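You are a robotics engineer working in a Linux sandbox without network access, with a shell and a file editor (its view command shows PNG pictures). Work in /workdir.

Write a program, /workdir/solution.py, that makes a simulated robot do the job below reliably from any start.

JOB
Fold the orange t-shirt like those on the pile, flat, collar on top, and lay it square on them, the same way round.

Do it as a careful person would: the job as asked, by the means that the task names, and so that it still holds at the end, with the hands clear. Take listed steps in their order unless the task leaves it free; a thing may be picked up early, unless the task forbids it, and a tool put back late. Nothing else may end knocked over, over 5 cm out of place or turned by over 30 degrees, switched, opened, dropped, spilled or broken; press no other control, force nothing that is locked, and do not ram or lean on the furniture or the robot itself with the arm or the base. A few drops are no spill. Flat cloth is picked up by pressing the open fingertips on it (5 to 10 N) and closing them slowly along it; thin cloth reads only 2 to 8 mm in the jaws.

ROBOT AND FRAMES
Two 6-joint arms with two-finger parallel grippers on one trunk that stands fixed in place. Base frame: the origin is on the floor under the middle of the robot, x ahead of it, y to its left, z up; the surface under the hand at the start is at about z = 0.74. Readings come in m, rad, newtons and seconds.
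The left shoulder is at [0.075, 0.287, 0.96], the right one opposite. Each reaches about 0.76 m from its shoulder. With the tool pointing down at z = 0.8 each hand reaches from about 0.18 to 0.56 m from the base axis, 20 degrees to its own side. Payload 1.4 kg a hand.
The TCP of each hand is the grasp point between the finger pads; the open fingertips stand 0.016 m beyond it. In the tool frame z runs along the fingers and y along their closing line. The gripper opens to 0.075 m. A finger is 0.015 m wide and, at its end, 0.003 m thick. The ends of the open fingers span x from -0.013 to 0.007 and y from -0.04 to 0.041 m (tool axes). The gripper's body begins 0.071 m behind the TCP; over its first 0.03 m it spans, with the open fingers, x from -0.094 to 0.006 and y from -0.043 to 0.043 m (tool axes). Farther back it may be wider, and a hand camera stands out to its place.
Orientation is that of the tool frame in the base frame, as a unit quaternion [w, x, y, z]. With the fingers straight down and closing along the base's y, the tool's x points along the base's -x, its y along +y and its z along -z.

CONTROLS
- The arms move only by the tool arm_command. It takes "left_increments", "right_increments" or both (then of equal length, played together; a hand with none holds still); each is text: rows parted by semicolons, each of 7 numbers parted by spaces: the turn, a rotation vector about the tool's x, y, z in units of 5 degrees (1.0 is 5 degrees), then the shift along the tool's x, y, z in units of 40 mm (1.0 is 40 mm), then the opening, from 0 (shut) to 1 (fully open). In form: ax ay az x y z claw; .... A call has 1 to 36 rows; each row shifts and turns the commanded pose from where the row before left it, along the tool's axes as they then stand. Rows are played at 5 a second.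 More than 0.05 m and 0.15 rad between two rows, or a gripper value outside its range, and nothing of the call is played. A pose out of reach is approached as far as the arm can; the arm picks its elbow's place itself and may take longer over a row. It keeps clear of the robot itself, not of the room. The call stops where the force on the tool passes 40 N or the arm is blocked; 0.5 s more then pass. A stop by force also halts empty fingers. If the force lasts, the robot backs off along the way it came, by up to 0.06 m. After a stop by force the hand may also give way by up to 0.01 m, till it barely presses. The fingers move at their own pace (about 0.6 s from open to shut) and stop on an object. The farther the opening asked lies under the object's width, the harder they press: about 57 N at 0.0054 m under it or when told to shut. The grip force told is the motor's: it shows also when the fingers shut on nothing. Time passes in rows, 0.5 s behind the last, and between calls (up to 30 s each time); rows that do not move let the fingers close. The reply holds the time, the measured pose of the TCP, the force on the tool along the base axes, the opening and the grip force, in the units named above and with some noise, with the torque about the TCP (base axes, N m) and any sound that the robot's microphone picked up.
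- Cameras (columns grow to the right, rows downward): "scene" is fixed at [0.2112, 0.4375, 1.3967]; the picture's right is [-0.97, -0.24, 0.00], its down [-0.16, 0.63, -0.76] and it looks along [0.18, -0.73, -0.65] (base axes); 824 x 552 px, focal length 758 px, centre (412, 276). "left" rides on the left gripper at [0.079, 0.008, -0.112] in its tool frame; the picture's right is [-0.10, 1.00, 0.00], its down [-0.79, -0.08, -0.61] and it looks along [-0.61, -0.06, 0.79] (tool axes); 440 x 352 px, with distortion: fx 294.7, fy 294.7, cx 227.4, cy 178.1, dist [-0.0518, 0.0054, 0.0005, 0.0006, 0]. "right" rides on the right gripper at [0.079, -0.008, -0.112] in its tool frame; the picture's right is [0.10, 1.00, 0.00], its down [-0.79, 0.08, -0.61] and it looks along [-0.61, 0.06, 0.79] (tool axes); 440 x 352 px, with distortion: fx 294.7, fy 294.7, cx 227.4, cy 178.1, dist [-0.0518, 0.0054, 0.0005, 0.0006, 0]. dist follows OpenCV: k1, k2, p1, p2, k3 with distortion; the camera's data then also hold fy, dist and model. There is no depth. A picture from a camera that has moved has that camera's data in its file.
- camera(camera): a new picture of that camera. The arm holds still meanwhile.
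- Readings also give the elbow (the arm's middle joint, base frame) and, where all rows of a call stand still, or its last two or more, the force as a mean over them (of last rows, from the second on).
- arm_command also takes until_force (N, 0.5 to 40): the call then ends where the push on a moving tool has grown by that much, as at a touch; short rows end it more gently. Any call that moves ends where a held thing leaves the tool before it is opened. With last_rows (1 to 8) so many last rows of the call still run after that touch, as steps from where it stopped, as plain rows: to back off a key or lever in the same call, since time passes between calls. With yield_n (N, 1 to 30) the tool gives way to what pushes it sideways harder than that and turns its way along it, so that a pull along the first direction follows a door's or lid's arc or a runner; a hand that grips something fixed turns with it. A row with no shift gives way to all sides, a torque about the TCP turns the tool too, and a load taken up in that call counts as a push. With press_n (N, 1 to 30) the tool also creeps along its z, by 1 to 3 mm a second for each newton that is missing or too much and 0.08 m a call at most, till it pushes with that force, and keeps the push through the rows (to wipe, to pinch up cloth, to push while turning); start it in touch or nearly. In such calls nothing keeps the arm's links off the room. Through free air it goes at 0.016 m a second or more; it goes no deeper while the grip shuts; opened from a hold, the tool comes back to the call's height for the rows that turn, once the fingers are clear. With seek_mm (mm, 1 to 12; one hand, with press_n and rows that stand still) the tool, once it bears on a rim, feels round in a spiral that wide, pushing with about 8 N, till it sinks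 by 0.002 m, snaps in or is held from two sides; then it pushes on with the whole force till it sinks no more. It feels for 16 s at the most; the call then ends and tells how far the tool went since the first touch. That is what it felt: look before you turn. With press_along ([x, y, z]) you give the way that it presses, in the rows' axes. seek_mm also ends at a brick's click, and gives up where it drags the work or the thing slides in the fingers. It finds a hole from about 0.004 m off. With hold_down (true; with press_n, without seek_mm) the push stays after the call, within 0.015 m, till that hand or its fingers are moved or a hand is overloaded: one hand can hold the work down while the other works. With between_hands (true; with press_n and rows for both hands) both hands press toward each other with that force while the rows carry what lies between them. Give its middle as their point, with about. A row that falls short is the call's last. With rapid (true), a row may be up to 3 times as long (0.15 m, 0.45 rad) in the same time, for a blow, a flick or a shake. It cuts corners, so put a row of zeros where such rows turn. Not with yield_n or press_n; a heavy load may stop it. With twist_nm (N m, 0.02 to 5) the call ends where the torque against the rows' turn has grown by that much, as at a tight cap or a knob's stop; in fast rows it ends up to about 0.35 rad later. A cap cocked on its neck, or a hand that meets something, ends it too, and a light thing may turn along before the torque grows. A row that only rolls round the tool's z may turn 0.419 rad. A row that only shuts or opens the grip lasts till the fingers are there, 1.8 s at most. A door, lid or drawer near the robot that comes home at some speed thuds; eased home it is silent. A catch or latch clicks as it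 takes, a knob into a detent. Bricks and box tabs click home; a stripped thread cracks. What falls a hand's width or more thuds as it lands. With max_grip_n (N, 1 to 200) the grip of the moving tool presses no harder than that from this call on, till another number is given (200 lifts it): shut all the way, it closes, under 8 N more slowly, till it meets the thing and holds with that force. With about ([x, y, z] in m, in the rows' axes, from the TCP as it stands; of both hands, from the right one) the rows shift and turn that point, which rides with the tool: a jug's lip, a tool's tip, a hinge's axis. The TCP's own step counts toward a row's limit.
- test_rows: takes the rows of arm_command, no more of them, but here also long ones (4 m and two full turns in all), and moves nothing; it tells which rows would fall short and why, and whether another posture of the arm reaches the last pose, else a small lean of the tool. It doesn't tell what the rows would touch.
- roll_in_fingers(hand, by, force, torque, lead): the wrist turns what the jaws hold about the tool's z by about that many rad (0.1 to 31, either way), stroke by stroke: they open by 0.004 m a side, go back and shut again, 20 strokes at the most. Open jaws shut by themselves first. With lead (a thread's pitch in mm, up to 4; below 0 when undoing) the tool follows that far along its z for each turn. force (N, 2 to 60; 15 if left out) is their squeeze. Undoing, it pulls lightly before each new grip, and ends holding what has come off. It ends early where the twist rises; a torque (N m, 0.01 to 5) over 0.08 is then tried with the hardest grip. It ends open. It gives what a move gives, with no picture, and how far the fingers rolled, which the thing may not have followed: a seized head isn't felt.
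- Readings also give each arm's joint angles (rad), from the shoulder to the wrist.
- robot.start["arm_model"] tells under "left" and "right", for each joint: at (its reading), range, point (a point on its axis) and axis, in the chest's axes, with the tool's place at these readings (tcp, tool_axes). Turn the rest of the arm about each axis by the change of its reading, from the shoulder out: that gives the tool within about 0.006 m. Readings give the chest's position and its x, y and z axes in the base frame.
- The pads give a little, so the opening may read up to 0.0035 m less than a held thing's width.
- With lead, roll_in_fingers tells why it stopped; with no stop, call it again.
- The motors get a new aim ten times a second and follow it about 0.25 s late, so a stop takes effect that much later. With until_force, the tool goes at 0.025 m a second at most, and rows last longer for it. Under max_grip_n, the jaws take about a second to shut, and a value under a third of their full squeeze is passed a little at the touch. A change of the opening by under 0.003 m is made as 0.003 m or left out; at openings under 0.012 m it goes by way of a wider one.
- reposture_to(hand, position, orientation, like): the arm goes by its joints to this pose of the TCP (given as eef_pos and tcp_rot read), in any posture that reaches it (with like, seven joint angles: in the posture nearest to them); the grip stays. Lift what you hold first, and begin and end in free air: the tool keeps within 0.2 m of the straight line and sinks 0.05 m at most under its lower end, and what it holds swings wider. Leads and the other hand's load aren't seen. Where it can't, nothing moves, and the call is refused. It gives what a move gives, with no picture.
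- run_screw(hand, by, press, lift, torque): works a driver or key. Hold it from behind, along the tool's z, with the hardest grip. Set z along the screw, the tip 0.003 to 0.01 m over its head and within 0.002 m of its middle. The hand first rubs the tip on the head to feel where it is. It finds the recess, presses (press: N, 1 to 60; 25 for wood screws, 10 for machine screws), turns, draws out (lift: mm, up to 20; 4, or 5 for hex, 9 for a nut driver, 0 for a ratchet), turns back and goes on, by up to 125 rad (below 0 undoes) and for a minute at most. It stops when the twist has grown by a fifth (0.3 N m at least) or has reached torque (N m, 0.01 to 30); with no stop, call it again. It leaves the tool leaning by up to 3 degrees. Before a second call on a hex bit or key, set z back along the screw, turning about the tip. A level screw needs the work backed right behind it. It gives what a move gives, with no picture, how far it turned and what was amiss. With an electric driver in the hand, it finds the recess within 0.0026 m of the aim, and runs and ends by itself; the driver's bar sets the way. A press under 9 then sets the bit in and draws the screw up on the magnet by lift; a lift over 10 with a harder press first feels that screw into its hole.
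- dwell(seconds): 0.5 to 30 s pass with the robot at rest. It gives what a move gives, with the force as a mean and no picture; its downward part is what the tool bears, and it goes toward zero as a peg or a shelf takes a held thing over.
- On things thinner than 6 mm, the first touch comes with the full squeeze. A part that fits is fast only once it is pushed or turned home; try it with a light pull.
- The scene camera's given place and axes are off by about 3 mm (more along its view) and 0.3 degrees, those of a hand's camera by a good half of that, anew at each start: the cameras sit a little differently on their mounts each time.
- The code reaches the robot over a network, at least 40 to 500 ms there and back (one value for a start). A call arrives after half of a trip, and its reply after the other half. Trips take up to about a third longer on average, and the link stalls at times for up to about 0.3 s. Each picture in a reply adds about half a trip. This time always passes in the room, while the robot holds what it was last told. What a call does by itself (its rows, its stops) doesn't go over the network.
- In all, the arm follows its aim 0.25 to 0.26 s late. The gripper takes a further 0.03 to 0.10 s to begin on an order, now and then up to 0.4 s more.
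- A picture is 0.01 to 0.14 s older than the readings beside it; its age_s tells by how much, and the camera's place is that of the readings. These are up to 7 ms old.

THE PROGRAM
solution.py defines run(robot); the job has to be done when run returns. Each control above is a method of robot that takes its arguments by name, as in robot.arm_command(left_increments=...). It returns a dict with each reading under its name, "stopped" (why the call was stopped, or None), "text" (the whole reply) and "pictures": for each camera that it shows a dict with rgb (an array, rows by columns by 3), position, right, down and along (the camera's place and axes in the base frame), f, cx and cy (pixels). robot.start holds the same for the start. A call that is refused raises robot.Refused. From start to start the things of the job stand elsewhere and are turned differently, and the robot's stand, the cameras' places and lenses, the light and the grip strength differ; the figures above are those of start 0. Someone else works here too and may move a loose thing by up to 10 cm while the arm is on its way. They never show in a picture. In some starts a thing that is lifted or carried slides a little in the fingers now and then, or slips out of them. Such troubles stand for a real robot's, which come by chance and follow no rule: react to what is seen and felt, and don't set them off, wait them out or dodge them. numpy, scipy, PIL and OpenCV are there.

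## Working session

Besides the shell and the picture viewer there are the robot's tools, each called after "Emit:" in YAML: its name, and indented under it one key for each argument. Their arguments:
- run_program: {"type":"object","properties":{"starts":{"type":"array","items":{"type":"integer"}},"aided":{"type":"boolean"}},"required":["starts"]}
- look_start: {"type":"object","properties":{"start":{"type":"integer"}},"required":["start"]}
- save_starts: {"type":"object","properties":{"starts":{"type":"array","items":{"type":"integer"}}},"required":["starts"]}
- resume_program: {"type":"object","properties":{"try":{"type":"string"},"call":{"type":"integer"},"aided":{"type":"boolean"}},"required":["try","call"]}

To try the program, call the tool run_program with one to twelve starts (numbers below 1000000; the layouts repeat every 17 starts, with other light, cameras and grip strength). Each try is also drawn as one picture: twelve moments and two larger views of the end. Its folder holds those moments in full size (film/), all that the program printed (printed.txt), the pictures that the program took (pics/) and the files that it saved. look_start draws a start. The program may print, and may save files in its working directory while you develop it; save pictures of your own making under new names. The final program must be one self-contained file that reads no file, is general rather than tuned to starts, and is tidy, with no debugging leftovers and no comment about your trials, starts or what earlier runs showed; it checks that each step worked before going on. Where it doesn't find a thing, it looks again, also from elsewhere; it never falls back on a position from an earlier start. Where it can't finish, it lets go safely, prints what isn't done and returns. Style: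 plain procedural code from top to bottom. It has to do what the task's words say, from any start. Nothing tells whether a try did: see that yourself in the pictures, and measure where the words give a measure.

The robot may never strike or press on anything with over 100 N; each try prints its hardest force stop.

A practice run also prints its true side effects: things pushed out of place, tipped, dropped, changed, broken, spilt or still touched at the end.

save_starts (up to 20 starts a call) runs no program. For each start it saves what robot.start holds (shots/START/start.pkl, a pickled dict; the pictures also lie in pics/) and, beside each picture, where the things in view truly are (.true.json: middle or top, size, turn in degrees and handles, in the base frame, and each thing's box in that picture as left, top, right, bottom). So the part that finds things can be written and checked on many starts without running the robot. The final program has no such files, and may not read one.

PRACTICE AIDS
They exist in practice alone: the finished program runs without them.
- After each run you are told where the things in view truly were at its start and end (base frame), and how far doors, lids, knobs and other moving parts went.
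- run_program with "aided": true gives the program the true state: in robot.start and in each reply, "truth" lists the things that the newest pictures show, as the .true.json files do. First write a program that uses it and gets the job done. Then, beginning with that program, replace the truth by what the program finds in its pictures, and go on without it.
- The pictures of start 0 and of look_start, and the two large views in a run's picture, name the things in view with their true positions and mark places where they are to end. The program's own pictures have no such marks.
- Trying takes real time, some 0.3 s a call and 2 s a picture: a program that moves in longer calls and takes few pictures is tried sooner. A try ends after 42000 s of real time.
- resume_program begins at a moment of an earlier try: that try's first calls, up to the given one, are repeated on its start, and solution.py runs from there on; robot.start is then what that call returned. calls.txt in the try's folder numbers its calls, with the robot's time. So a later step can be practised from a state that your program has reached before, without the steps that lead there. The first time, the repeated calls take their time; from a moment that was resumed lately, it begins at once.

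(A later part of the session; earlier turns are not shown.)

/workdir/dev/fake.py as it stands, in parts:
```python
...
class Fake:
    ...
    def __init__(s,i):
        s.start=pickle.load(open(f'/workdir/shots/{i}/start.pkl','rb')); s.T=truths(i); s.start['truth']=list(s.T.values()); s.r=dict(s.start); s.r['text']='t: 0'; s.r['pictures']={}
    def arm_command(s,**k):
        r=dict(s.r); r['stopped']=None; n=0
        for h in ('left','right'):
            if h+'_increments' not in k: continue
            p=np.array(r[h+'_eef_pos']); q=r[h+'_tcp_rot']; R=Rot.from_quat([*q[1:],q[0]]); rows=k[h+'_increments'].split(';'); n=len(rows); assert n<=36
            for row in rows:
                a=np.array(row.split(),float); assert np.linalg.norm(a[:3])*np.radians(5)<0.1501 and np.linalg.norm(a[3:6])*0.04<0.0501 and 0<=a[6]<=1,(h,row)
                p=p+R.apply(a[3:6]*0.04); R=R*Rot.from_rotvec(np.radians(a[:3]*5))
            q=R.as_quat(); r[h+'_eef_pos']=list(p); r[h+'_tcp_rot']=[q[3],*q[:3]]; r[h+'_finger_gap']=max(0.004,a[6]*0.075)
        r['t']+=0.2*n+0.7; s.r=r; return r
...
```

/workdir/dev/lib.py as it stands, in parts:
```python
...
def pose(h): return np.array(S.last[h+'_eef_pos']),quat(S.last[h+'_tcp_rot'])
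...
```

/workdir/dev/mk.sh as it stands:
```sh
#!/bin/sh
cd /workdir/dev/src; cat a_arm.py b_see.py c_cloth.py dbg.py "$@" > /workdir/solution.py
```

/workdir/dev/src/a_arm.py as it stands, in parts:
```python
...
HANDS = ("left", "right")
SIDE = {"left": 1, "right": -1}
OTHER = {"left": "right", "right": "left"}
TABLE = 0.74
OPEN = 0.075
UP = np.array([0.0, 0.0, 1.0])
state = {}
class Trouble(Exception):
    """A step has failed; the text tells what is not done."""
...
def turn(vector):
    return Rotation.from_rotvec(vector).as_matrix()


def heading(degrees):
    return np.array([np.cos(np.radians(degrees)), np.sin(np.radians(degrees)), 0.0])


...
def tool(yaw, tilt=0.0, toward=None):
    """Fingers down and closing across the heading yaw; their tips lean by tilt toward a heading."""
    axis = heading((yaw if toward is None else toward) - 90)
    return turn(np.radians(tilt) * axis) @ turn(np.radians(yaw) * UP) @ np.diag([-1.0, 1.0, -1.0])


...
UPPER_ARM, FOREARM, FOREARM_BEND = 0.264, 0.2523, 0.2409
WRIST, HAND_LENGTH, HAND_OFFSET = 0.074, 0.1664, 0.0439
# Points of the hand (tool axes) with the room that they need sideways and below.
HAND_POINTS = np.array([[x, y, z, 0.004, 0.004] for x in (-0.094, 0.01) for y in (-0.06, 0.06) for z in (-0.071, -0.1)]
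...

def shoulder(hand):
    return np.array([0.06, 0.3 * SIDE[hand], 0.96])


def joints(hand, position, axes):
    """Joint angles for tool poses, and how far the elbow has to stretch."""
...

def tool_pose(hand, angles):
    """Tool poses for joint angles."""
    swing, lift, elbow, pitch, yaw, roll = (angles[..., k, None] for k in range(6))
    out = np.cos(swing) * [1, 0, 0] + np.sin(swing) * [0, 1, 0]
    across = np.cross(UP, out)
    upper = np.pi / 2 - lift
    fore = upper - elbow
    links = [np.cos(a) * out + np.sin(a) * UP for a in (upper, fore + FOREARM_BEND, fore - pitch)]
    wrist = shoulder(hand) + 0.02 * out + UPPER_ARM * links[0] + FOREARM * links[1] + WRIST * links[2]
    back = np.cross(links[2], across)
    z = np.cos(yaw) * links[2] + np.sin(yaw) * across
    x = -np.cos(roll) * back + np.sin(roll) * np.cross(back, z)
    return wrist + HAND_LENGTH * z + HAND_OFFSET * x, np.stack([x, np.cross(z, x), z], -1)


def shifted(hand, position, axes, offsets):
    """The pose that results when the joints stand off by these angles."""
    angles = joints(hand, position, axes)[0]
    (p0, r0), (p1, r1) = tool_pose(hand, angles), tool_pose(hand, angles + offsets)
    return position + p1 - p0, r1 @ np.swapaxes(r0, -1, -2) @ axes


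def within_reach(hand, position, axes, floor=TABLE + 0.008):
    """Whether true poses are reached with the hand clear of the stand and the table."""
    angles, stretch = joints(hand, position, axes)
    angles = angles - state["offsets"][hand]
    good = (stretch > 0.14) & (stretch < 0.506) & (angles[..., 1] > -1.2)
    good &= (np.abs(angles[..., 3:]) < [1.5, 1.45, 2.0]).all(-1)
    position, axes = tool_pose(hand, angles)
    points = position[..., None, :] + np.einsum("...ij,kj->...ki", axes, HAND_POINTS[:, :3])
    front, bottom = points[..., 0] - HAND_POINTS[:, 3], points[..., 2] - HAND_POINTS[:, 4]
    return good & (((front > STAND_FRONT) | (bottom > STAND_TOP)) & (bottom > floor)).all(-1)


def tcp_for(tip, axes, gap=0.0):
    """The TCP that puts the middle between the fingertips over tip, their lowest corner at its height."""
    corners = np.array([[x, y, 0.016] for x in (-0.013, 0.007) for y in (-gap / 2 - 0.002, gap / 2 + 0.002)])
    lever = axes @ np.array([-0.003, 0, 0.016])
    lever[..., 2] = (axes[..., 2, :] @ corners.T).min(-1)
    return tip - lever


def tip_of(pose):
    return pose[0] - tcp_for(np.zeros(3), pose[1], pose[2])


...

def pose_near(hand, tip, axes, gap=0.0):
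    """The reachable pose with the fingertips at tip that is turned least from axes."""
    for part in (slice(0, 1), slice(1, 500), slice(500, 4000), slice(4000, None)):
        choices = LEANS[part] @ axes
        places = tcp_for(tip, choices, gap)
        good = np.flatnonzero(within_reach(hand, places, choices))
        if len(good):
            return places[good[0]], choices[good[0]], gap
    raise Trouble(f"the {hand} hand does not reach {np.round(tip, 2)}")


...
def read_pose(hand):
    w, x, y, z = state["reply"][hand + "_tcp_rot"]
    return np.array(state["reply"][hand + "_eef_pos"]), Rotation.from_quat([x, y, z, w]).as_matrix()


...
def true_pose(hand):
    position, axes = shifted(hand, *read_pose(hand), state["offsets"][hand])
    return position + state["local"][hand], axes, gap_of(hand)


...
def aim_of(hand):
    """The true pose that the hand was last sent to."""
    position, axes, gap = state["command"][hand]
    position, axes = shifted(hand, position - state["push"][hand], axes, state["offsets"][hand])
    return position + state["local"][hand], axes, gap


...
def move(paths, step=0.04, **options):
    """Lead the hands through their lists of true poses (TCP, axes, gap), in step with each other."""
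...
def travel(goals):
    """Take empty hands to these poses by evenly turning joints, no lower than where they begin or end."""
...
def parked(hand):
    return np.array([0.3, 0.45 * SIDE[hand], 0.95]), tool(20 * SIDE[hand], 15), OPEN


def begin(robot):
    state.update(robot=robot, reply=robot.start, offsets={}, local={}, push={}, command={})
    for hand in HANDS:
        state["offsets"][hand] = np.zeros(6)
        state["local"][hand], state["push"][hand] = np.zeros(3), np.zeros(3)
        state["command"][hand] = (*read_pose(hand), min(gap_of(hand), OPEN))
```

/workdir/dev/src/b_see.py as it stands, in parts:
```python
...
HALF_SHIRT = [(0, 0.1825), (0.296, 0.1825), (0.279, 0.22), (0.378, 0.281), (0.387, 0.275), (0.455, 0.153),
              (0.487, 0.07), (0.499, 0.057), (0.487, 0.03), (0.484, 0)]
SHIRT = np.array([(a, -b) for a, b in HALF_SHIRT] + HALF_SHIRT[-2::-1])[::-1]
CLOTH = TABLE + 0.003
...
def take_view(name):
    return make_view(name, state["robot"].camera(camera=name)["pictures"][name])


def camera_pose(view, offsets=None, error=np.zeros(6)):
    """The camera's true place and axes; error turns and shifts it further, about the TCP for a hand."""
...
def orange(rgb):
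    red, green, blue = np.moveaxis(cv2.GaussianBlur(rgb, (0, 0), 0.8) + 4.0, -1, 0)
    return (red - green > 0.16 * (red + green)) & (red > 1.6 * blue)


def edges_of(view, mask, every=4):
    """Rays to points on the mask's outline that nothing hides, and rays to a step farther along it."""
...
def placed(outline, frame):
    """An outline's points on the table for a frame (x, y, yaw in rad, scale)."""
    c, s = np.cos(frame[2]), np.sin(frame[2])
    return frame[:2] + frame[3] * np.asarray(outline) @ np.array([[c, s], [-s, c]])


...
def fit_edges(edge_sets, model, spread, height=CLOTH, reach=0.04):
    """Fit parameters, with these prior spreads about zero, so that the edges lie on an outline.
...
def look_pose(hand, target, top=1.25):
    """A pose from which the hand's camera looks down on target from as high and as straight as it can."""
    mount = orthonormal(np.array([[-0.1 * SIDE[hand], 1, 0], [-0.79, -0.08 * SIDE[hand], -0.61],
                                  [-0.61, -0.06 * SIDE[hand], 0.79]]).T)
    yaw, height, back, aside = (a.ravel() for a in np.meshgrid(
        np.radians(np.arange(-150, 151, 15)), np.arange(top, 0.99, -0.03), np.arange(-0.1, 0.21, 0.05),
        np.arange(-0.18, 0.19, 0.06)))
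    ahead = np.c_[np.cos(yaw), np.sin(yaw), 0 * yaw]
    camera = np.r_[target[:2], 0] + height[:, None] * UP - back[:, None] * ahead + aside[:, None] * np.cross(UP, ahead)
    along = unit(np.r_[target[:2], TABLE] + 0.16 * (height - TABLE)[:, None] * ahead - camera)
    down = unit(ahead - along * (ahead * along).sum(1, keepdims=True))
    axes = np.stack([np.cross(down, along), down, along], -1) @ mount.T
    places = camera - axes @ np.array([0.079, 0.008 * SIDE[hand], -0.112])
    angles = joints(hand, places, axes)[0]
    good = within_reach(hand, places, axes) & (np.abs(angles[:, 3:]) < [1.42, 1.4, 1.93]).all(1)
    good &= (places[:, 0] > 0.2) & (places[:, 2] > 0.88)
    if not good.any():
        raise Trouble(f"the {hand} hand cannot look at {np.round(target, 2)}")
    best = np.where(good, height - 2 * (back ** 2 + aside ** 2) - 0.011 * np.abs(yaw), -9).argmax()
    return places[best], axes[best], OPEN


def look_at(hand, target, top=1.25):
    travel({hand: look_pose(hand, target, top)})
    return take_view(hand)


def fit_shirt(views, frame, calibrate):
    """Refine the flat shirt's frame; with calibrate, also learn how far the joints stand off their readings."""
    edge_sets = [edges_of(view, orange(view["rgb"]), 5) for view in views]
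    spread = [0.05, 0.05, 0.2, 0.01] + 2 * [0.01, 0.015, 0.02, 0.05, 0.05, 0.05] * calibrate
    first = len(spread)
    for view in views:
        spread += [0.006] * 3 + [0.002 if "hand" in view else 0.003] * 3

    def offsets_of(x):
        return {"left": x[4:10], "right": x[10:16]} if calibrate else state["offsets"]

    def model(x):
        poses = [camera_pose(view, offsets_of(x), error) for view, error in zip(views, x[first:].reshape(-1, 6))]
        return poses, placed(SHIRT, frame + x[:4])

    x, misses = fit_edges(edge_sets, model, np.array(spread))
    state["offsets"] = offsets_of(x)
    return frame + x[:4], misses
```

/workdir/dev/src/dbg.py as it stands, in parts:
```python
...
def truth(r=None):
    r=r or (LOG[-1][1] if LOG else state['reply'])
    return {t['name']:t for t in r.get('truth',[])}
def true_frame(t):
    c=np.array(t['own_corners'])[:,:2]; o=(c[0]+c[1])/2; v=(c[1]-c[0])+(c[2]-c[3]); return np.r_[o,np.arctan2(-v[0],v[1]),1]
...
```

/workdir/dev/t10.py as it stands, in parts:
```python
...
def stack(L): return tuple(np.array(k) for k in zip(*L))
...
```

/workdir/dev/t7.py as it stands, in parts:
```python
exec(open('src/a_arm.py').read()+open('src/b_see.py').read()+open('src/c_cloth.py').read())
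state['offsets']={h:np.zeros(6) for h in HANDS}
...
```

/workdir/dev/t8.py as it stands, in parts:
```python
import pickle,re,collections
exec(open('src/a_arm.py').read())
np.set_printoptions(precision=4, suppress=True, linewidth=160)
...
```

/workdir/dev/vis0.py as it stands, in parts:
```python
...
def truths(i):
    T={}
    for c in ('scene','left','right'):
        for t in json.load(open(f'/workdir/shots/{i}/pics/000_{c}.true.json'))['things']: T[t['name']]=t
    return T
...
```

```bash
cd /workdir/dev; python3 - <<'EOF'
s=open('src/a_arm.py').read()
a=s.index('# Points of the hand'); b=s.index('def shoulder')
s=s[:a]+'''# Balls that stand for the hand: x, y, z (tool axes), radius, and the way that they follow the opening.
HAND_BALLS = np.array([[x, s * y, z, radius, s * follows] for s in (-1, 1) for x, y, z, radius, follows in (
    (0.003, 0.002, 0.011, 0.01, 0.5), (-0.002, 0.018, -0.02, 0.012, 0.5), (-0.062, 0.023, -0.057, 0.008, 0.5),
    (-0.004, 0.051, -0.053, 0.014, 0), (-0.085, 0.051, -0.068, 0.012, 0))]
    + [[-0.05, 0, -0.11, 0.028, 0], [-0.046, 0, -0.17, 0.036, 0], [0.089, 0, -0.125, 0.012, 0], [0.028, 0, -0.115, 0.013, 0]])
FINGERTIPS = [0, 5]
STAND_FRONT, STAND_TOP = 0.163, 0.864


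'''+s[b:]
a=s.index('def tool_pose'); b=s.index('def shifted')
s=s[:a]+'''def links_of(hand, angles):
    """The places of shoulder, elbow and wrist, the way the wrist points, and the normal of the arm's plane."""
    swing, lift, elbow, pitch = (angles[..., k, None] for k in range(4))
    out = np.cos(swing) * [1, 0, 0] + np.sin(swing) * [0, 1, 0]
    upper = np.pi / 2 - lift
    fore = upper - elbow
    ways = [np.cos(a) * out + np.sin(a) * UP for a in (upper, fore + FOREARM_BEND, fore - pitch)]
    root = shoulder(hand) + 0.02 * out
    bend = root + UPPER_ARM * ways[0]
    return root, bend, bend + FOREARM * ways[1], ways[2], np.cross(UP, out)


def tool_pose(hand, angles):
    """Tool poses for joint angles."""
    _, _, wrist, way, across = links_of(hand, angles)
    yaw, roll = angles[..., 4, None], angles[..., 5, None]
    back = np.cross(way, across)
    z = np.cos(yaw) * way + np.sin(yaw) * across
    x = -np.cos(roll) * back + np.sin(roll) * np.cross(back, z)
    return wrist + WRIST * way + HAND_LENGTH * z + HAND_OFFSET * x, np.stack([x, np.cross(z, x), z], -1)


def balls_of(hand, position, axes, gap):
    """Centres and radii of balls that fill the hand and the arm, for true poses, as the controller sees them."""
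    angles = joints(hand, position, axes)[0] - state["offsets"][hand]
    position, axes = tool_pose(hand, angles)
    local = HAND_BALLS[:, :3] + gap * HAND_BALLS[:, 4:] * [0, 1, 0]
    root, bend, wrist, way, across = links_of(hand, angles)
    arm = [(wrist, 0.03), (wrist + WRIST * way + 0.063 * np.cross(across, way), 0.036), (bend, 0.07)]
    arm += [(bend + f * (wrist - bend), 0.045) for f in (0.25, 0.5, 0.75)]
    arm += [(bend + f * (root - bend), 0.045) for f in (0.25, 0.5)]
    centres = np.concatenate([position[..., None, :] + np.einsum("...ij,kj->...ki", axes, local),
                              np.stack([centre for centre, _ in arm], -2)], -2)
    return centres, np.r_[HAND_BALLS[:, 3], [radius for _, radius in arm]]


def room_between(a, b):
    """The least distance between two sets of balls."""
    apart = np.linalg.norm(a[0][..., :, None, :] - b[0][..., None, :, :], axis=-1)
    return (apart - a[1][:, None] - b[1]).min((-1, -2))


'''+s[b:]
a=s.index('def within_reach'); b=s.index('def tcp_for')
s=s[:a]+'''def within_reach(hand, position, axes, gap, floor=TABLE + 0.006, other=None):
    """Which of these true poses are reached, clear of the stand, the table and the other hand's pose."""
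    angles, stretch = joints(hand, position, axes)
    angles = angles - state["offsets"][hand]
    good = (stretch > 0.19) & (stretch < 0.511) & (angles[:, 1] > -1.2)
    good &= (np.abs(angles[:, 3:]) < [1.51, 1.45, 2.02]).all(1)
    centres, radii = balls_of(hand, position[good], axes[good], gap)
    front, top = centres[..., 0] - STAND_FRONT, centres[..., 2] - STAND_TOP
    free = (np.where((front > 0) & (top > 0), np.hypot(front, top), np.maximum(front, top)) > radii).all(1)
    free &= np.delete(centres[..., 2] - radii > floor, FINGERTIPS, 1).all(1)
    if other is not None:
        free[free] = room_between((centres[free], radii), balls_of(OTHER[hand], *other)) > 0.018
    good[good] = free
    return good


'''+s[b:]
s=s.replace('def pose_near(hand, tip, axes, gap=0.0):','def pose_near(hand, tip, axes, gap=0.0, other=None):').replace('within_reach(hand, places, choices))','within_reach(hand, places, choices, gap, other=other))')
s=s.replace('state["offsets"][hand] = np.zeros(6)','state["offsets"][hand] = SAG.copy()').replace('FINGERTIPS = [0, 5]','FINGERTIPS = [0, 5]\nSAG = np.array([0, 0.01, 0, 0.025, 0, 0])')
open('src/a_arm.py','w').write(s)
s=open('src/b_see.py').read()
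s=s.replace('within_reach(hand, places, axes) &','within_reach(hand, places, axes, OPEN) &').replace('{"left": x[4:10], "right": x[10:16]}','{"left": SAG + x[4:10], "right": SAG + x[10:16]}').replace('[0.01, 0.015, 0.02, 0.05, 0.05, 0.05]','[0.01, 0.007, 0.012, 0.04, 0.04, 0.05]')
s+='''
def strip_outline(shape):
    """The shirt with its sides folded in: shape holds changes of its half widths and of its ends."""
    sides = [[(end, s * (0.107 + widths[0])), (0.24, s * (0.107 + widths[1])), (0.474 + shape[8], s * (0.107 + widths[2]))]
             for s, widths, end in ((1, shape[:3], shape[6]), (-1, shape[3:6], shape[7]))]
    neck = [(along + shape[8], across) for along, across in HALF_SHIRT[6:]]
    return np.array(sides[0] + neck + [(a, -b) for a, b in neck[-2::-1]] + sides[1][::-1])


def fit_outline(views, frame, outline_of, spread, height, reach=0.03):
    """Refine a frame, and the shape values of an outline in it, from the orange edges in the views."""
    edge_sets = [edges_of(view, orange(view["rgb"]), 4) for view in views]
    first = 3 + len(spread)
    spread = [0.03, 0.03, 0.15] + list(spread) + ([0.005] * 3 + [0.002] * 3) * len(views)

    def model(x):
        poses = [camera_pose(view, error=error) for view, error in zip(views, x[first:].reshape(-1, 6))]
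        return poses, placed(outline_of(x[3:first]), frame + np.r_[x[:3], 0])

    x, misses = fit_edges(edge_sets, model, np.array(spread), height, reach)
    return frame + np.r_[x[:3], 0], x[3:first], misses

'''
open('src/b_see.py','w').write(s)
EOF
cat > src/c_cloth.py <<'EOF'

# ---------------------------------------------------------------- handling cloth

def plan_pinch(hand, spot, inward, yaw, gap=0.042, swing=48, other=None, lean=0):
    """A pinch of an edge: one finger stands on spot, and the other one, outside the edge, closes toward it."""
    change, tilt = (a.ravel() for a in np.meshgrid(np.arange(-swing, swing + 1, 3), np.arange(-33, 49, 3)))
    yaw = np.radians(yaw + change)
    across = turn(np.radians(change)[:, None] * UP) @ inward
    axes = (turn(np.radians(1 + lean) * np.cross(across, UP)) @ turn(yaw[:, None] * UP)
            @ turn(np.radians(tilt)[:, None] * [0, -1, 0]) @ tool(0))
    good = True
    for height, opening in ((-0.006, gap), (0.03, gap), (-0.006, 0.0)):
        tips = np.r_[spot, TABLE + height] - across * opening / 2
        good = good & within_reach(hand, tcp_for(tips, axes, opening), axes, opening, TABLE - 0.004, other)
    if not good.any():
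        raise Trouble(f"the {hand} hand cannot pinch at {np.round(spot, 2)}")
    best = np.where(good, np.abs(change) + np.abs(tilt), 999).argmin()
    print("   pinch", hand, np.round(spot, 3), "yaw", np.degrees(yaw[best]).round(), "change", change[best], "tilt", tilt[best])
    return {"hand": hand, "spot": np.array(spot), "axes": axes[best], "across": across[best], "gap": gap}


def pinch_pose(grasp, height, gap=None):
    gap = grasp["gap"] if gap is None else gap
    tip = np.r_[grasp["spot"], height] - grasp["across"] * gap / 2
    return tcp_for(tip, grasp["axes"], gap), grasp["axes"], gap


def over(grasp, other=None):
    return pose_near(grasp["hand"], tip_of(pinch_pose(grasp, TABLE + 0.07)), grasp["axes"], grasp["gap"], other)


def hover(grasp, height=0.026):
    return [pinch_pose(grasp, TABLE + height)] * 2


def make_up_lag(hand):
    state["push"][hand] = state["command"][hand][0] - read_pose(hand)[0]


def settle(hand, outline, height=CLOTH):
    """Hovering over an edge, see where the hand really is, and make up for what it trails its command."""
    view = take_view(hand)
    edges = edges_of(view, orange(view["rgb"]), 3)
    error, (miss,) = fit_edges([edges], lambda x: ([camera_pose(view, error=x)], outline),
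                               np.array([0.008] * 3 + [0.02, 0.02, 0.0005]), height, 0.025)
    state["local"][hand] = error[3:]
    make_up_lag(hand)
    print("   settle", hand, np.degrees(error[:3]).round(1), (error[3:] * 1000).round(1), (miss < 0.003).sum(), len(miss))


def pinch(grasps, press=0.006):
    """Press the open fingertips on the table, and shut them with the inner one staying where it is."""
    feeling = {grasp["hand"]: grasp for grasp in grasps}
    move({hand: [pinch_pose(grasp, TABLE + z) for z in (0.012, 0.003, -0.004)] for hand, grasp in feeling.items()})
    for depth in (0.004, 0.009, 0.014, 0.019):
        for hand in list(feeling):
            height = tip_of(true_pose(hand))[2] - TABLE
            print("   touch", hand, round(height * 1000, 1), depth)
            if height + depth > 0.004:
                state["local"][hand][2] += 0.001 - height
                state["push"][hand][2] = 0
                del feeling[hand]
        if not feeling:
            break
        move({hand: [pinch_pose(grasp, TABLE - depth - 0.005)] for hand, grasp in feeling.items()})
    move({grasp["hand"]: [pinch_pose(grasp, TABLE - press, gap) for gap in np.linspace(grasp["gap"], 0, 8)]
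          for grasp in grasps})
    for grasp in grasps:
        state["push"][grasp["hand"]] = np.zeros(3)


def pair(first, goals):
    """Paths for both hands through (tip, axes, gap) goals; the other hand makes room for the first."""
    paths = {first: [pose_near(first, *goal) for goal in goals[first]]}
    paths[OTHER[first]] = [pose_near(OTHER[first], *goal, pose) for goal, pose in zip(goals[OTHER[first]], paths[first])]
    return paths


def brush_off(tip, axes, onward):
    """Goals that let go at tip and stroke the pinched bit of cloth flat on the way out."""
    return [(tip + onward * far + UP * high, axes, 0.014)
            for far, high in ((0, 0), (0, 0), (0.015, 0.002), (0.03, 0.005), (0.036, 0.03), (0.036, 0.07))]


def fold_side(side, frame, half_width):
    far, near = HANDS if side > 0 else HANDS[::-1]
    yaw = np.degrees(frame[2])
    inward = heading(yaw - 90 * side)
    held = {near: (0.014, 0.162), far: (0.376, 0.256)}
    outline = placed(SHIRT, frame)

    def point(along, across):
        return placed([along, side * across], frame)

    grasps = {hand: plan_pinch(hand, point(*held[hand]), inward, yaw) for hand in held}
    waiting = pose_near(far, np.r_[point(0.33, 0.4), 0.86], tool(yaw, 25), grasps[far]["gap"], hover(grasps[near])[0])
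    travel({far: waiting, near: over(grasps[near])})
    move({near: hover(grasps[near])})
    settle(near, outline)
    pinch([grasps[near]])
    take_view(near)

    def arc(hand, share):
        along, across = held[hand]
        radius, angle = across - half_width - 0.0025, np.pi * share
        landing = 0.012 if hand == near else 0.014 + 0.006 * (side < 0)
        height = TABLE + 0.008 + (landing - 0.008) * share + (0.9 if hand == near else 0.8) * radius * np.sin(angle)
        axes = grasps[hand]["axes"] if hand == far else tool(yaw, 22, yaw + 90 * side)
        return np.r_[point(along, across - radius * (1 - np.cos(angle))), height], axes, 0.0

    aside = pose_near(near, *arc(near, 0.08), hover(grasps[far])[0])
    move({near: [pinch_pose(grasps[near], TABLE + 0.01, 0.0), aside], far: [waiting, waiting, over(grasps[far], aside)] + hover(grasps[far])})
    settle(far, outline)
    pinch([grasps[far]])
    take_view(far)
    move(pair(far, {hand: [arc(hand, f) for f in np.linspace(0, 1, 9)[1:]] for hand in held}), 0.035)
    take_view("scene")
    for hand in held:
        make_up_lag(hand)
    move(pair(far, {hand: brush_off(*arc(hand, 1)[:2], inward) for hand in held}))


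def fold_hem(frame, shape, shoulders_at=0.53):
    yaw = np.degrees(frame[2])
    outline = strip_outline(shape)
    corners = {"left": outline[0], "right": outline[-1]}
    held = {hand: corners[hand] + [0.014, -0.022 * SIDE[hand]] for hand in HANDS}
    grasps = {hand: plan_pinch(hand, placed(held[hand], frame), heading(yaw - 90 * SIDE[hand]), yaw, 0.046) for hand in HANDS}
    travel({hand: over(grasps[hand]) for hand in HANDS})
    move({hand: hover(grasps[hand], 0.032) for hand in HANDS})
    for hand in HANDS:
        settle(hand, placed(outline, frame), TABLE + 0.006)
    pinch(list(grasps.values()))
    for hand in HANDS:
        take_view(hand)
    top = 0.474 + shape[8]
    pull = max(0.0, placed([top, 0], frame)[0] - shoulders_at)
    high, sag = 0.2, 0.15
    length = np.sqrt(high ** 2 + 2 * sag * high)
    slack = length - sag * np.arcsinh(length / sag)
    print("   pull", pull, "slack", slack)
    start = 0.014
    back = start + slack - pull
    end = top - 0.012 - 0.014 - pull
    way = [(start + 0.002, 0.02), (start + 0.25 * (back - start), 0.07), (start + 0.6 * (back - start), 0.14), (back, high)]
    middle = (start - pull + end) / 2
    way += [(middle - (end - middle) * np.cos(a), 0.022 + (0.8 * (end - middle)) * np.sin(a)) for a in np.radians([80, 100, 120, 140, 155, 168, 180])]

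    def goal(hand, along, height):
        return np.r_[placed([along, held[hand][1]], frame), TABLE + height], tool(yaw), 0.0

    move(pair("left", {hand: [goal(hand, *w) for w in way[:4]] for hand in HANDS}), 0.035)
    take_view("scene"); take_view("left")
    move(pair("left", {hand: [goal(hand, *w) for w in way[4:]] for hand in HANDS}), 0.035)
    take_view("scene")
    for hand in HANDS:
        make_up_lag(hand)
    move(pair("left", {hand: brush_off(*goal(hand, *way[-1])[:2], heading(yaw)) for hand in HANDS}))
    return frame - pull * np.r_[heading(yaw)[:2], 0, 0]

EOF
cat > src/x1.py <<'EOF'
def job():
    frame=true_frame(truth()['orange t-shirt']); print(frame)
    travel({h:parked(h) for h in HANDS})
    views=[take_view('scene')]
    for h in HANDS:
        views.append(look_at(h,placed([0.22,0],frame)))
        travel({h:(np.array([0.27,0.07*SIDE[h],0.96]),tool(0),OPEN)}); views.append(take_view(h))
        travel({h:parked(h)})
    frame,miss=fit_shirt(views,frame,True); state['frame']=frame
    print(frame,{h:np.degrees(o).round(1) for h,o in state['offsets'].items()},[round(float((k<0.004).mean()),2) for k in miss])
    for side in (1,-1):
        fold_side(side,frame,0.1075)
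        travel({h:parked(h) for h in HANDS}); views=[take_view('scene')]
        views.append(look_at('right',placed([0.22,0],frame))); travel({'right':parked('right')})
        if side>0:
            f,_,miss=fit_outline(views,frame,lambda s: SHIRT,[],CLOTH,0.015); print('shirt now',f,[round(float((k<0.004).mean()),2) for k in miss]); frame=f
    frame,shape,miss=fit_outline(views,frame,strip_outline,[0.015]*6+[0.01]*3,TABLE+0.006); print('strip',frame,shape,[round(float((k<0.004).mean()),2) for k in miss])
    state['strip']=frame,shape
    frame=fold_hem(frame,shape); state['frame']=frame
    travel({h:parked(h) for h in HANDS}); views=[take_view('scene')]
    look_at('right',placed([0.36,0],frame)); travel({'right':parked('right')})
EOF
python3 - <<'EOF'
s=open('/workdir/dev/src/dbg.py').read()
s=s.replace("                extra=","                if len(k)>1 and 'left_increments' in k and 'right_increments' in k: print('      room',round(float(room_between(balls_of('left',*aim_of('left')),balls_of('right',*aim_of('right')))),3))\n                extra=")
open('/workdir/dev/src/dbg.py','w').write(s)
s=open('/workdir/dev/fake.py').read()
s=s.replace("q=R.as_quat();","p[2]=max(p[2],0.757); q=R.as_quat();")
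open('/workdir/dev/fake.py','w').write(s)
EOF
./mk.sh x1.py; python3 fake.py 15 | cut -c1-130 | tail -n +14 | grep -v camera
```

```text
[12] travel<job t=19.3 w=0 rows=10 r tip=[ 0.3123 -0.4559  0.9356] err=[-0.  0. -0.] rot=[ 0. -0. -0.] F=[-0.3, 0.0, -0.4] gap=0.0
[ 0.234  -0.0021 -0.0139  0.9973] {'left': array([ 0. ,  0.5, -0.3,  0. , -0.1, -0. ]), 'right': array([-0.1,  0.4, -0.3,  0.1,  0
   pinch right [0.25  0.159] yaw -19.0 change -18 tilt 0
   pinch left [0.613 0.248] yaw 2.0 change 3 tilt 15
[13] travel<fold_side<job t=23.6 w=1 rows=18 l tip=[0.5679 0.3922 0.8622] err=[-0.  0. -0.] rot=[-0.  0.  0.] F=[-1.3, 0.4, 0.5] g
[13] travel<fold_side<job t=23.6 w=1 rows=18 r tip=[0.2567 0.1795 0.8122] err=[-0.  0.  0.] rot=[ 0. -0.  0.] F=[-0.3, 0.0, -0.4] 
      room 0.093
[14] fold_side<job t=24.9 w=1 rows=3 r tip=[0.2568 0.1797 0.7684] err=[-0.  0.  0.] rot=[ 0. -0.  0.] F=[-0.3, 0.0, -0.4] gap=0.04
   settle right [-0. -0.  0.] [ 1.  -0.7 -0. ] 118 119
[16] pinch<fold_side<job t=26.2 w=1 rows=3 r tip=[0.2558 0.1805 0.7407] err=[-0.   0.   2.2] rot=[ 0. -0.  0.] F=[-0.3, 0.0, -0.4]
   touch right -1.8 0.004
[17] pinch<fold_side<job t=27.1 w=1 rows=1 r tip=[0.2558 0.1805 0.7407] err=[-0.   0.   7.2] rot=[ 0. -0.  0.] F=[-0.3, 0.0, -0.4]
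   touch right -1.8 0.009
[18] pinch<fold_side<job t=29.4 w=1 rows=8 r tip=[0.249  0.1604 0.7409] err=[-0.   0.   7.5] rot=[-0.  0.  0.] F=[-0.3, 0.0, -0.4]
[20] fold_side<job t=32.5 w=1 rows=12 l tip=[0.6118 0.2691 0.7687] err=[-0.  0.  0.] rot=[-0.  0.  0.] F=[-1.3, 0.4, 0.5] gap=0.04
[20] fold_side<job t=32.5 w=1 rows=12 r tip=[0.2487 0.1583 0.766 ] err=[-0.   0.   7.5] rot=[-0. -0.  0.] F=[-0.3, 0.0, -0.4] gap=
      room 0.121
   settle left [-0.1 -0.   0. ] [ 2.  -0.9  0. ] 97 98
[22] pinch<fold_side<job t=33.8 w=1 rows=3 l tip=[0.6099 0.27   0.7394] err=[-0.   0.   0.6] rot=[-0.  0.  0.] F=[-1.3, 0.4, 0.5] 
   touch left -3.4 0.004
[23] pinch<fold_side<job t=34.7 w=1 rows=1 l tip=[0.61   0.27   0.7394] err=[-0.   0.   5.6] rot=[-0.  0.  0.] F=[-1.3, 0.4, 0.5] 
   touch left -3.4 0.009
[24] pinch<fold_side<job t=37.0 w=1 rows=8 l tip=[0.6108 0.249  0.7397] err=[-0.   0.   7.3] rot=[-0.  0.  0.] F=[-1.3, 0.4, 0.5] 
[26] fold_side<job t=40.9 w=1 rows=16 l tip=[ 0.6067 -0.0424  0.7597] err=[0.  0.  7.3] rot=[-0. -0.  0.] F=[-1.3, 0.4, 0.5] gap=0
[26] fold_side<job t=40.9 w=1 rows=16 r tip=[0.2472 0.0561 0.7576] err=[-0.   0.   7.5] rot=[0. 0. 0.] F=[-0.3, 0.0, -0.4] gap=0.0
      room 0.081
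[28] fold_side<job t=42.8 w=1 rows=6 l tip=[ 0.6059 -0.0782  0.8226] err=[0.  0.  7.4] rot=[-0. -0.  0.] F=[-1.3, 0.4, 0.5] gap=0.
[28] fold_side<job t=42.8 w=1 rows=6 r tip=[0.2465 0.0199 0.8204] err=[0.  0.  7.5] rot=[0. 0. 0.] F=[-0.3, 0.0, -0.4] gap=0.01400
      room 0.084
[29] travel<job t=46.9 w=1 rows=17 l tip=[0.3054 0.4519 0.9406] err=[-0.   0.   7.3] rot=[-0. -0.  0.] F=[-1.3, 0.4, 0.5] gap=0.07
[29] travel<job t=46.9 w=1 rows=17 r tip=[ 0.3059 -0.4516  0.9407] err=[0.  0.  7.5] rot=[0. 0. 0.] F=[-0.3, 0.0, -0.4] gap=0.075 
      room 0.472
[31] travel<look_at<job t=49.8 w=1 rows=11 r tip=[ 0.3722 -0.0377  1.0986] err=[0.  0.  7.5] rot=[0. 0. 0.] F=[-0.3, 0.0, -0.4] ga
[33] travel<job t=52.7 w=1 rows=11 r tip=[ 0.3059 -0.4516  0.9407] err=[0.  0.  7.5] rot=[0. 0. 0.] F=[-0.3, 0.0, -0.4] gap=0.075 
shirt now [ 0.234  -0.0023 -0.0136  0.9973] [1.0, 1.0]
   pinch left [ 0.246 -0.164] yaw 23.0 change 24 tilt 0
   pinch right [ 0.605 -0.263] yaw -1.0 change 0 tilt 15
[34] travel<fold_side<job t=57.0 w=1 rows=18 l tip=[ 0.2541 -0.1832  0.8198] err=[ 0.  -0.   7.4] rot=[-0. -0.  0.] F=[-1.3, 0.4, 
[34] travel<fold_side<job t=57.0 w=1 rows=18 r tip=[ 0.5572 -0.4051  0.8694] err=[0.  0.  7.5] rot=[0. 0. 0.] F=[-0.3, 0.0, -0.4] 
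      room 0.095
[35] fold_side<job t=58.3 w=1 rows=3 l tip=[ 0.2542 -0.1834  0.776 ] err=[ 0.  -0.   7.4] rot=[-0. -0.  0.] F=[-1.3, 0.4, 0.5] gap
   settle left [-0. -0.  0.] [1.7 0.2 0. ] 101 101
[37] pinch<fold_side<job t=59.6 w=1 rows=3 l tip=[ 0.2526 -0.1837  0.7407] err=[ 0.  -0.   9.4] rot=[-0. -0.  0.] F=[-1.3, 0.4, 0.
   touch left -2.0 0.004
[38] pinch<fold_side<job t=60.5 w=1 rows=1 l tip=[ 0.2526 -0.1837  0.7407] err=[ 0.  -0.  14.4] rot=[-0. -0.  0.] F=[-1.3, 0.4, 0.
   touch left -2.0 0.009
[39] pinch<fold_side<job t=62.8 w=1 rows=8 l tip=[ 0.2443 -0.1642  0.7478] err=[ 0.  -0.  14.4] rot=[-0. -0.  0.] F=[-1.3, 0.4, 0.
[41] fold_side<job t=65.9 w=1 rows=12 l tip=[ 0.2441 -0.1622  0.7727] err=[ 0.  -0.  14.4] rot=[-0. -0.  0.] F=[-1.3, 0.4, 0.5] ga
[41] fold_side<job t=65.9 w=1 rows=12 r tip=[ 0.6055 -0.2832  0.7759] err=[0.  0.  7.5] rot=[ 0. -0.  0.] F=[-0.3, 0.0, -0.4] gap=
      room 0.13
   settle right [ 0.1 -0.  -0. ] [2.1 0.6 0. ] 90 90
[43] pinch<fold_side<job t=67.2 w=1 rows=3 r tip=[ 0.6035 -0.2838  0.7393] err=[0.  0.  8.4] rot=[ 0. -0.  0.] F=[-0.3, 0.0, -0.4]
   touch right -3.1 0.004
[44] pinch<fold_side<job t=68.1 w=1 rows=1 r tip=[ 0.6035 -0.2838  0.7393] err=[ 0.   0.  13.4] rot=[ 0. -0.  0.] F=[-0.3, 0.0, -0
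   touch right -3.1 0.009
[45] pinch<fold_side<job t=70.4 w=1 rows=8 r tip=[ 0.6038 -0.2628  0.7457] err=[-0.   0.  13.4] rot=[ 0. -0.  0.] F=[-0.3, 0.0, -0
[47] fold_side<job t=74.3 w=1 rows=16 l tip=[ 0.2453 -0.06    0.7643] err=[ 0.  -0.  14.3] rot=[-0.  0.  0.] F=[-1.3, 0.4, 0.5] ga
[47] fold_side<job t=74.3 w=1 rows=16 r tip=[0.6074 0.0286 0.7716] err=[-0.   0.  13.4] rot=[ 0. -0.  0.] F=[-0.3, 0.0, -0.4] gap=
      room 0.089
[49] fold_side<job t=76.6 w=1 rows=8 l tip=[ 0.2455 -0.0237  0.8203] err=[ 0.  -0.  14.3] rot=[-0.  0.  0.] F=[-1.3, 0.4, 0.5] gap
[49] fold_side<job t=76.6 w=1 rows=8 r tip=[0.6076 0.0644 0.8287] err=[-0.   0.  13.4] rot=[0. 0. 0.] F=[-0.3, 0.0, -0.4] gap=0.01
      room 0.084
[50] travel<job t=80.5 w=1 rows=16 l tip=[0.3054 0.4519 0.9476] err=[-0.  -0.  14.3] rot=[-0.  0.  0.] F=[-1.3, 0.4, 0.5] gap=0.07
[50] travel<job t=80.5 w=1 rows=16 r tip=[ 0.3059 -0.4516  0.9466] err=[ 0.   0.  13.4] rot=[0. 0. 0.] F=[-0.3, 0.0, -0.4] gap=0.0
      room 0.472
[52] travel<look_at<job t=83.4 w=1 rows=11 r tip=[ 0.3723 -0.0378  1.1045] err=[ 0.   0.  13.4] rot=[0. 0. 0.] F=[-0.3, 0.0, -0.4]
[54] travel<job t=86.3 w=1 rows=11 r tip=[ 0.3059 -0.4516  0.9466] err=[ 0.   0.  13.4] rot=[0. 0. 0.] F=[-0.3, 0.0, -0.4] gap=0.0
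strip [0.2352 0.0606 0.0045 0.9973] [ 0.0098  0.0065 -0.0006 -0.      0.      0.0001  0.003  -0.0016 -0.0013] [0.43, 0.38]
   pinch left [0.252 0.155] yaw 0.0 change 0 tilt -3
   pinch right [ 0.248 -0.024] yaw 0.0 change 0 tilt 0
[55] travel<fold_hem<job t=89.2 w=2 rows=11 l tip=[0.2508 0.1788 0.8251] err=[ 0.  -0.  14.3] rot=[-0.  0.  0.] F=[-1.3, 0.4, 0.5]
[55] travel<fold_hem<job t=89.2 w=2 rows=11 r tip=[ 0.2474 -0.0474  0.8244] err=[-0.   0.  13.4] rot=[0. 0. 0.] F=[-0.3, 0.0, -0.4
      room 0.099
[56] fold_hem<job t=90.3 w=2 rows=2 l tip=[0.251  0.1787 0.7873] err=[ 0.  -0.  14.3] rot=[-0.  0.  0.] F=[-1.3, 0.4, 0.5] gap=0.0
[56] fold_hem<job t=90.3 w=2 rows=2 r tip=[ 0.2475 -0.0473  0.7865] err=[-0.   0.  13.4] rot=[0. 0. 0.] F=[-0.3, 0.0, -0.4] gap=0.
      room 0.099
   settle left [ 0. -0. -0.] [ 2.1 -3.3  0. ] 133 133
   settle right [ 0. -0. -0.] [2.5 3.9 0. ] 78 202
[59] pinch<fold_hem<job t=91.6 w=2 rows=3 l tip=[0.249  0.1819 0.7399] err=[ 0.  -0.  17.2] rot=[-0.  0.  0.] F=[-1.3, 0.4, 0.5] g
[59] pinch<fold_hem<job t=91.6 w=2 rows=3 r tip=[ 0.245  -0.0511  0.7405] err=[-0.   0.  16.7] rot=[0. 0. 0.] F=[-0.3, 0.0, -0.4] 
      room 0.099
   touch left -1.1 0.004
   touch right -0.7 0.004
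[60] pinch<fold_hem<job t=92.5 w=2 rows=1 l tip=[0.249  0.1819 0.7399] err=[ 0.  -0.  22.2] rot=[-0.  0.  0.] F=[-1.3, 0.4, 0.5] g
[60] pinch<fold_hem<job t=92.5 w=2 rows=1 r tip=[ 0.245  -0.0511  0.7405] err=[-0.   0.  21.6] rot=[0. 0. 0.] F=[-0.3, 0.0, -0.4] 
      room 0.099
   touch left -1.1 0.009
   touch right -0.7 0.009
[61] pinch<fold_hem<job t=94.8 w=2 rows=8 l tip=[0.2492 0.1589 0.7552] err=[ 0.  -0.  22.2] rot=[-0.  0.  0.] F=[-1.3, 0.4, 0.5] g
[61] pinch<fold_hem<job t=94.8 w=2 rows=8 r tip=[ 0.2449 -0.0281  0.7553] err=[ 0.   0.  21.6] rot=[0. 0. 0.] F=[-0.3, 0.0, -0.4] 
      room 0.053
   pull 0.17662706829722186 slack 0.09257831966761668
[64] fold_hem<job t=97.1 w=2 rows=8 l tip=[0.1621 0.1591 0.96  ] err=[ 0.  -0.  22.2] rot=[-0.  0.  0.] F=[-1.3, 0.4, 0.5] gap=0.0
[64] fold_hem<job t=97.1 w=2 rows=8 r tip=[ 0.1625 -0.0291  0.9605] err=[ 0.   0.  21.6] rot=[ 0. -0.  0.] F=[-0.3, 0.0, -0.4] gap
      room 0.051
[67] fold_hem<job t=101.2 w=2 rows=17 l tip=[0.502  0.1598 0.7844] err=[ 0.   0.  22.2] rot=[-0.  0.  0.] F=[-1.3, 0.4, 0.5] gap=0
[67] fold_hem<job t=101.2 w=2 rows=17 r tip=[ 0.5024 -0.0263  0.7841] err=[ 0.   0.  21.6] rot=[0. 0. 0.] F=[-0.3, 0.0, -0.4] gap=
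      room 0.055
[69] fold_hem<job t=103.1 w=2 rows=6 l tip=[0.5378 0.16   0.8323] err=[-0.   0.  22.2] rot=[-0.  0.  0.] F=[-1.3, 0.4, 0.5] gap=0.
[69] fold_hem<job t=103.1 w=2 rows=6 r tip=[ 0.5381 -0.0262  0.8326] err=[ 0.   0.  21.6] rot=[0. 0. 0.] F=[-0.3, 0.0, -0.4] gap=0
      room 0.06
[70] travel<job t=106.4 w=2 rows=13 l tip=[0.3054 0.4519 0.9555] err=[-0.   0.  22.2] rot=[-0.  0.  0.] F=[-1.3, 0.4, 0.5] gap=0.0
[70] travel<job t=106.4 w=2 rows=13 r tip=[ 0.3059 -0.4516  0.9548] err=[ 0.   0.  21.6] rot=[0. 0. 0.] F=[-0.3, 0.0, -0.4] gap=0.
      room 0.472
[72] travel<look_at<job t=109.5 w=2 rows=12 r tip=[ 0.3457 -0.0056  1.1119] err=[ 0.   0.  21.6] rot=[0. 0. 0.] F=[-0.3, 0.0, -0.4
[74] travel<job t=112.6 w=2 rows=12 r tip=[ 0.3059 -0.4516  0.9548] err=[ 0.   0.  21.6] rot=[0. 0. 0.] F=[-0.3, 0.0, -0.4] gap=0.
```

```bash
cd /workdir/dev; python3 - <<'EOF'
s=open('src/c_cloth.py').read()
s=s.replace('state["push"][hand][2] = 0\n','state["push"][hand][2] = np.clip(state["push"][hand][2], -0.004, 0)\n').replace('press=0.006','press=0.005')
open('src/c_cloth.py','w').write(s)
s=open('fake.py').read()
s=s.replace("p=np.array(r[h+'_eef_pos']); q=","p=s.c.get(h,np.array(r[h+'_eef_pos'])); q=").replace("p[2]=max(p[2],0.757);","s.c[h]=p.copy(); p[2]=max(p[2],0.761);").replace("s.T=truths(i);","s.T=truths(i); s.c={};")
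open('fake.py','w').write(s)
EOF
./mk.sh x1.py; python3 fake.py 15 | cut -c1-130 | tail -n 3
```

```text
[67] travel<look_at<job t=105.0 w=2 rows=12 r tip=[ 0.3467 -0.0097  1.0902] err=[-0.  0.  0.] rot=[ 0. -0.  0.] F=[-0.3, 0.0, -0.4
[68] look_at<job camera {'camera': 'right'} w=2
[69] travel<job t=108.1 w=2 rows=12 r tip=[ 0.3059 -0.4516  0.9332] err=[ 0.  0. -0.] rot=[ 0. -0.  0.] F=[-0.3, 0.0, -0.4] gap=0.
```

Emit:
run_program:
  starts: [15]
  aided: true

```text
start 15: the program ran to its end; ended at 122 s after 71 calls; force stops 0; side effects: none; picture: runs/010_start15/film.png
truly, at the start (base frame, m): orange t-shirt middle [0.493, -0.005, 0.742], its own corners (two of the hem, then the upper outer ends) [[0.231, -0.184, 0.742], [0.236, 0.181, 0.743], [0.624, 0.267, 0.743], [0.616, -0.282, 0.743]], the middle of its top edge [0.717, -0.009, 0.742], 100% lying open; folded blue t-shirt middle [0.515, 0.451, 0.771], turned -72.0 degrees; folded grey t-shirt middle [0.517, 0.458, 0.75], turned -74.0 degrees
truly, at the end (base frame, m): orange t-shirt middle [0.478, -0.001, 0.746], its own corners (two of the hem, then the upper outer ends) [[0.228, -0.035, 0.755], [0.225, 0.047, 0.752], [0.59, -0.049, 0.755], [0.599, 0.049, 0.756]], the middle of its top edge [0.701, -0.003, 0.742], 55% lying open; folded blue t-shirt middle [0.515, 0.451, 0.771], turned -72.0 degrees; folded grey t-shirt middle [0.517, 0.458, 0.75], turned -74.0 degrees
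0] fold_hem<job camera {'camera': 'right'} w=414
   pull 0.1581482571837438 slack 0.09257831966761668
[61] fold_hem<job t=106.6 w=427 rows=8 l tip=[0.2291 0.081  0.7478] err=[  62.6    4.1 -191.8] rot=[-0.6  3.9 -1.4] F=[1.3, -1.3, -1.5] gap=0.002 gf=54.0
[61] fold_hem<job t=106.6 w=427 rows=8 r tip=[ 0.2313 -0.0729  0.7506] err=[  63.5   -6.6 -189.3] rot=[0.3 2.8 1.2] F=[2.0, 0.3, -1.2] gap=0.002 gf=45.3
      room 0.028
   !! ['left hand out of reach, approached as far as the arm can: row 1 (row 1: the arm would meet the other arm; short by 0.012 m and 0.07 rad)', 'right hand out of reach, approached as far as the arm can: row 1 (row 1: the arm would meet the other arm; short by 0.01 m and 0.035 rad)', 'stops so far: 1']
[62] fold_hem<job camera {'camera': 'scene'} w=430
[63] fold_hem<job camera {'camera': 'left'} w=434
[64] fold_hem<job t=108.4 w=445 rows=20 l tip=[0.2388 0.0749 0.7778] err=[-270.6    1.9   13.5] rot=[-2.3  6.9 -1.2] F=[0.0, -0.4, 0.0] gap=0.002 gf=54.3
[64] fold_hem<job t=108.4 w=445 rows=20 r tip=[ 0.2356 -0.0696  0.7651] err=[-271.8    5.7    0.8] rot=[2.  6.4 1.2] F=[0.4, 0.6, -1.8] gap=0.002 gf=44.8
      room 0.032
   !! ['right hand out of reach, approached as far as the arm can: row 1 (row 1: the arm would meet the other arm; short by 0.015 m and 0.0 rad)', 'stops so far: 1']
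[65] fold_hem<job camera {'camera': 'scene'} w=449
[66] fold_hem<job t=112.0 w=471 rows=12 l tip=[0.548  0.0754 0.8324] err=[ 0.9  1.9 -3. ] rot=[-0.2  0.   0. ] F=[1.3, 0.5, -0.6] gap=0.015 gf=0.1
[66] fold_hem<job t=112.0 w=471 rows=12 r tip=[ 0.547  -0.0779  0.8347] err=[ 1.8 -1.4 -0.3] rot=[ 0.8 -0.3 -0.3] F=[-0.1, 0.2, -1.5] gap=0.0123 gf=0.1
      room 0.037
   !! ['stops so far: 1']
[67] travel<job t=115.2 w=473 rows=12 l tip=[0.3098 0.4568 0.9422] err=[-6.4  1.4  8.1] rot=[0.8 1.6 1.3] F=[1.5, 1.0, 1.0] gap=0.075 gf=0.0
[67] travel<job t=115.2 w=473 rows=12 r tip=[ 0.3041 -0.4577  0.9385] err=[-8.4 -0.   5.8] rot=[-0.4  0.8 -1.8] F=[1.5, -0.1, 1.1] gap=0.075 gf=0.0
      room 0.472
   !! ['stops so far: 1']
[68] job camera {'camera': 'scene'} w=474
[69] travel<look_at<job t=118.7 w=476 rows=11 r tip=[ 0.3472 -0.0347  1.0919] err=[ 0.7 -2.7  1.6] rot=[-1.2 -2.4  0.8] F=[-1.7, -1.8, -2.0] gap=0.075 gf=0.1
   !! ['stops so far: 1']
[70] look_at<job camera {'camera': 'right'} w=476
[71] travel<job t=122.0 w=478 rows=11 r tip=[ 0.3071 -0.4543  0.937 ] err=[-5.6  3.2  3.6] rot=[ 0.9 -0.  -2.5] F=[1.5, -0.6, 0.7] gap=0.075 gf=0.1
   !! ['stops so far: 1']
```

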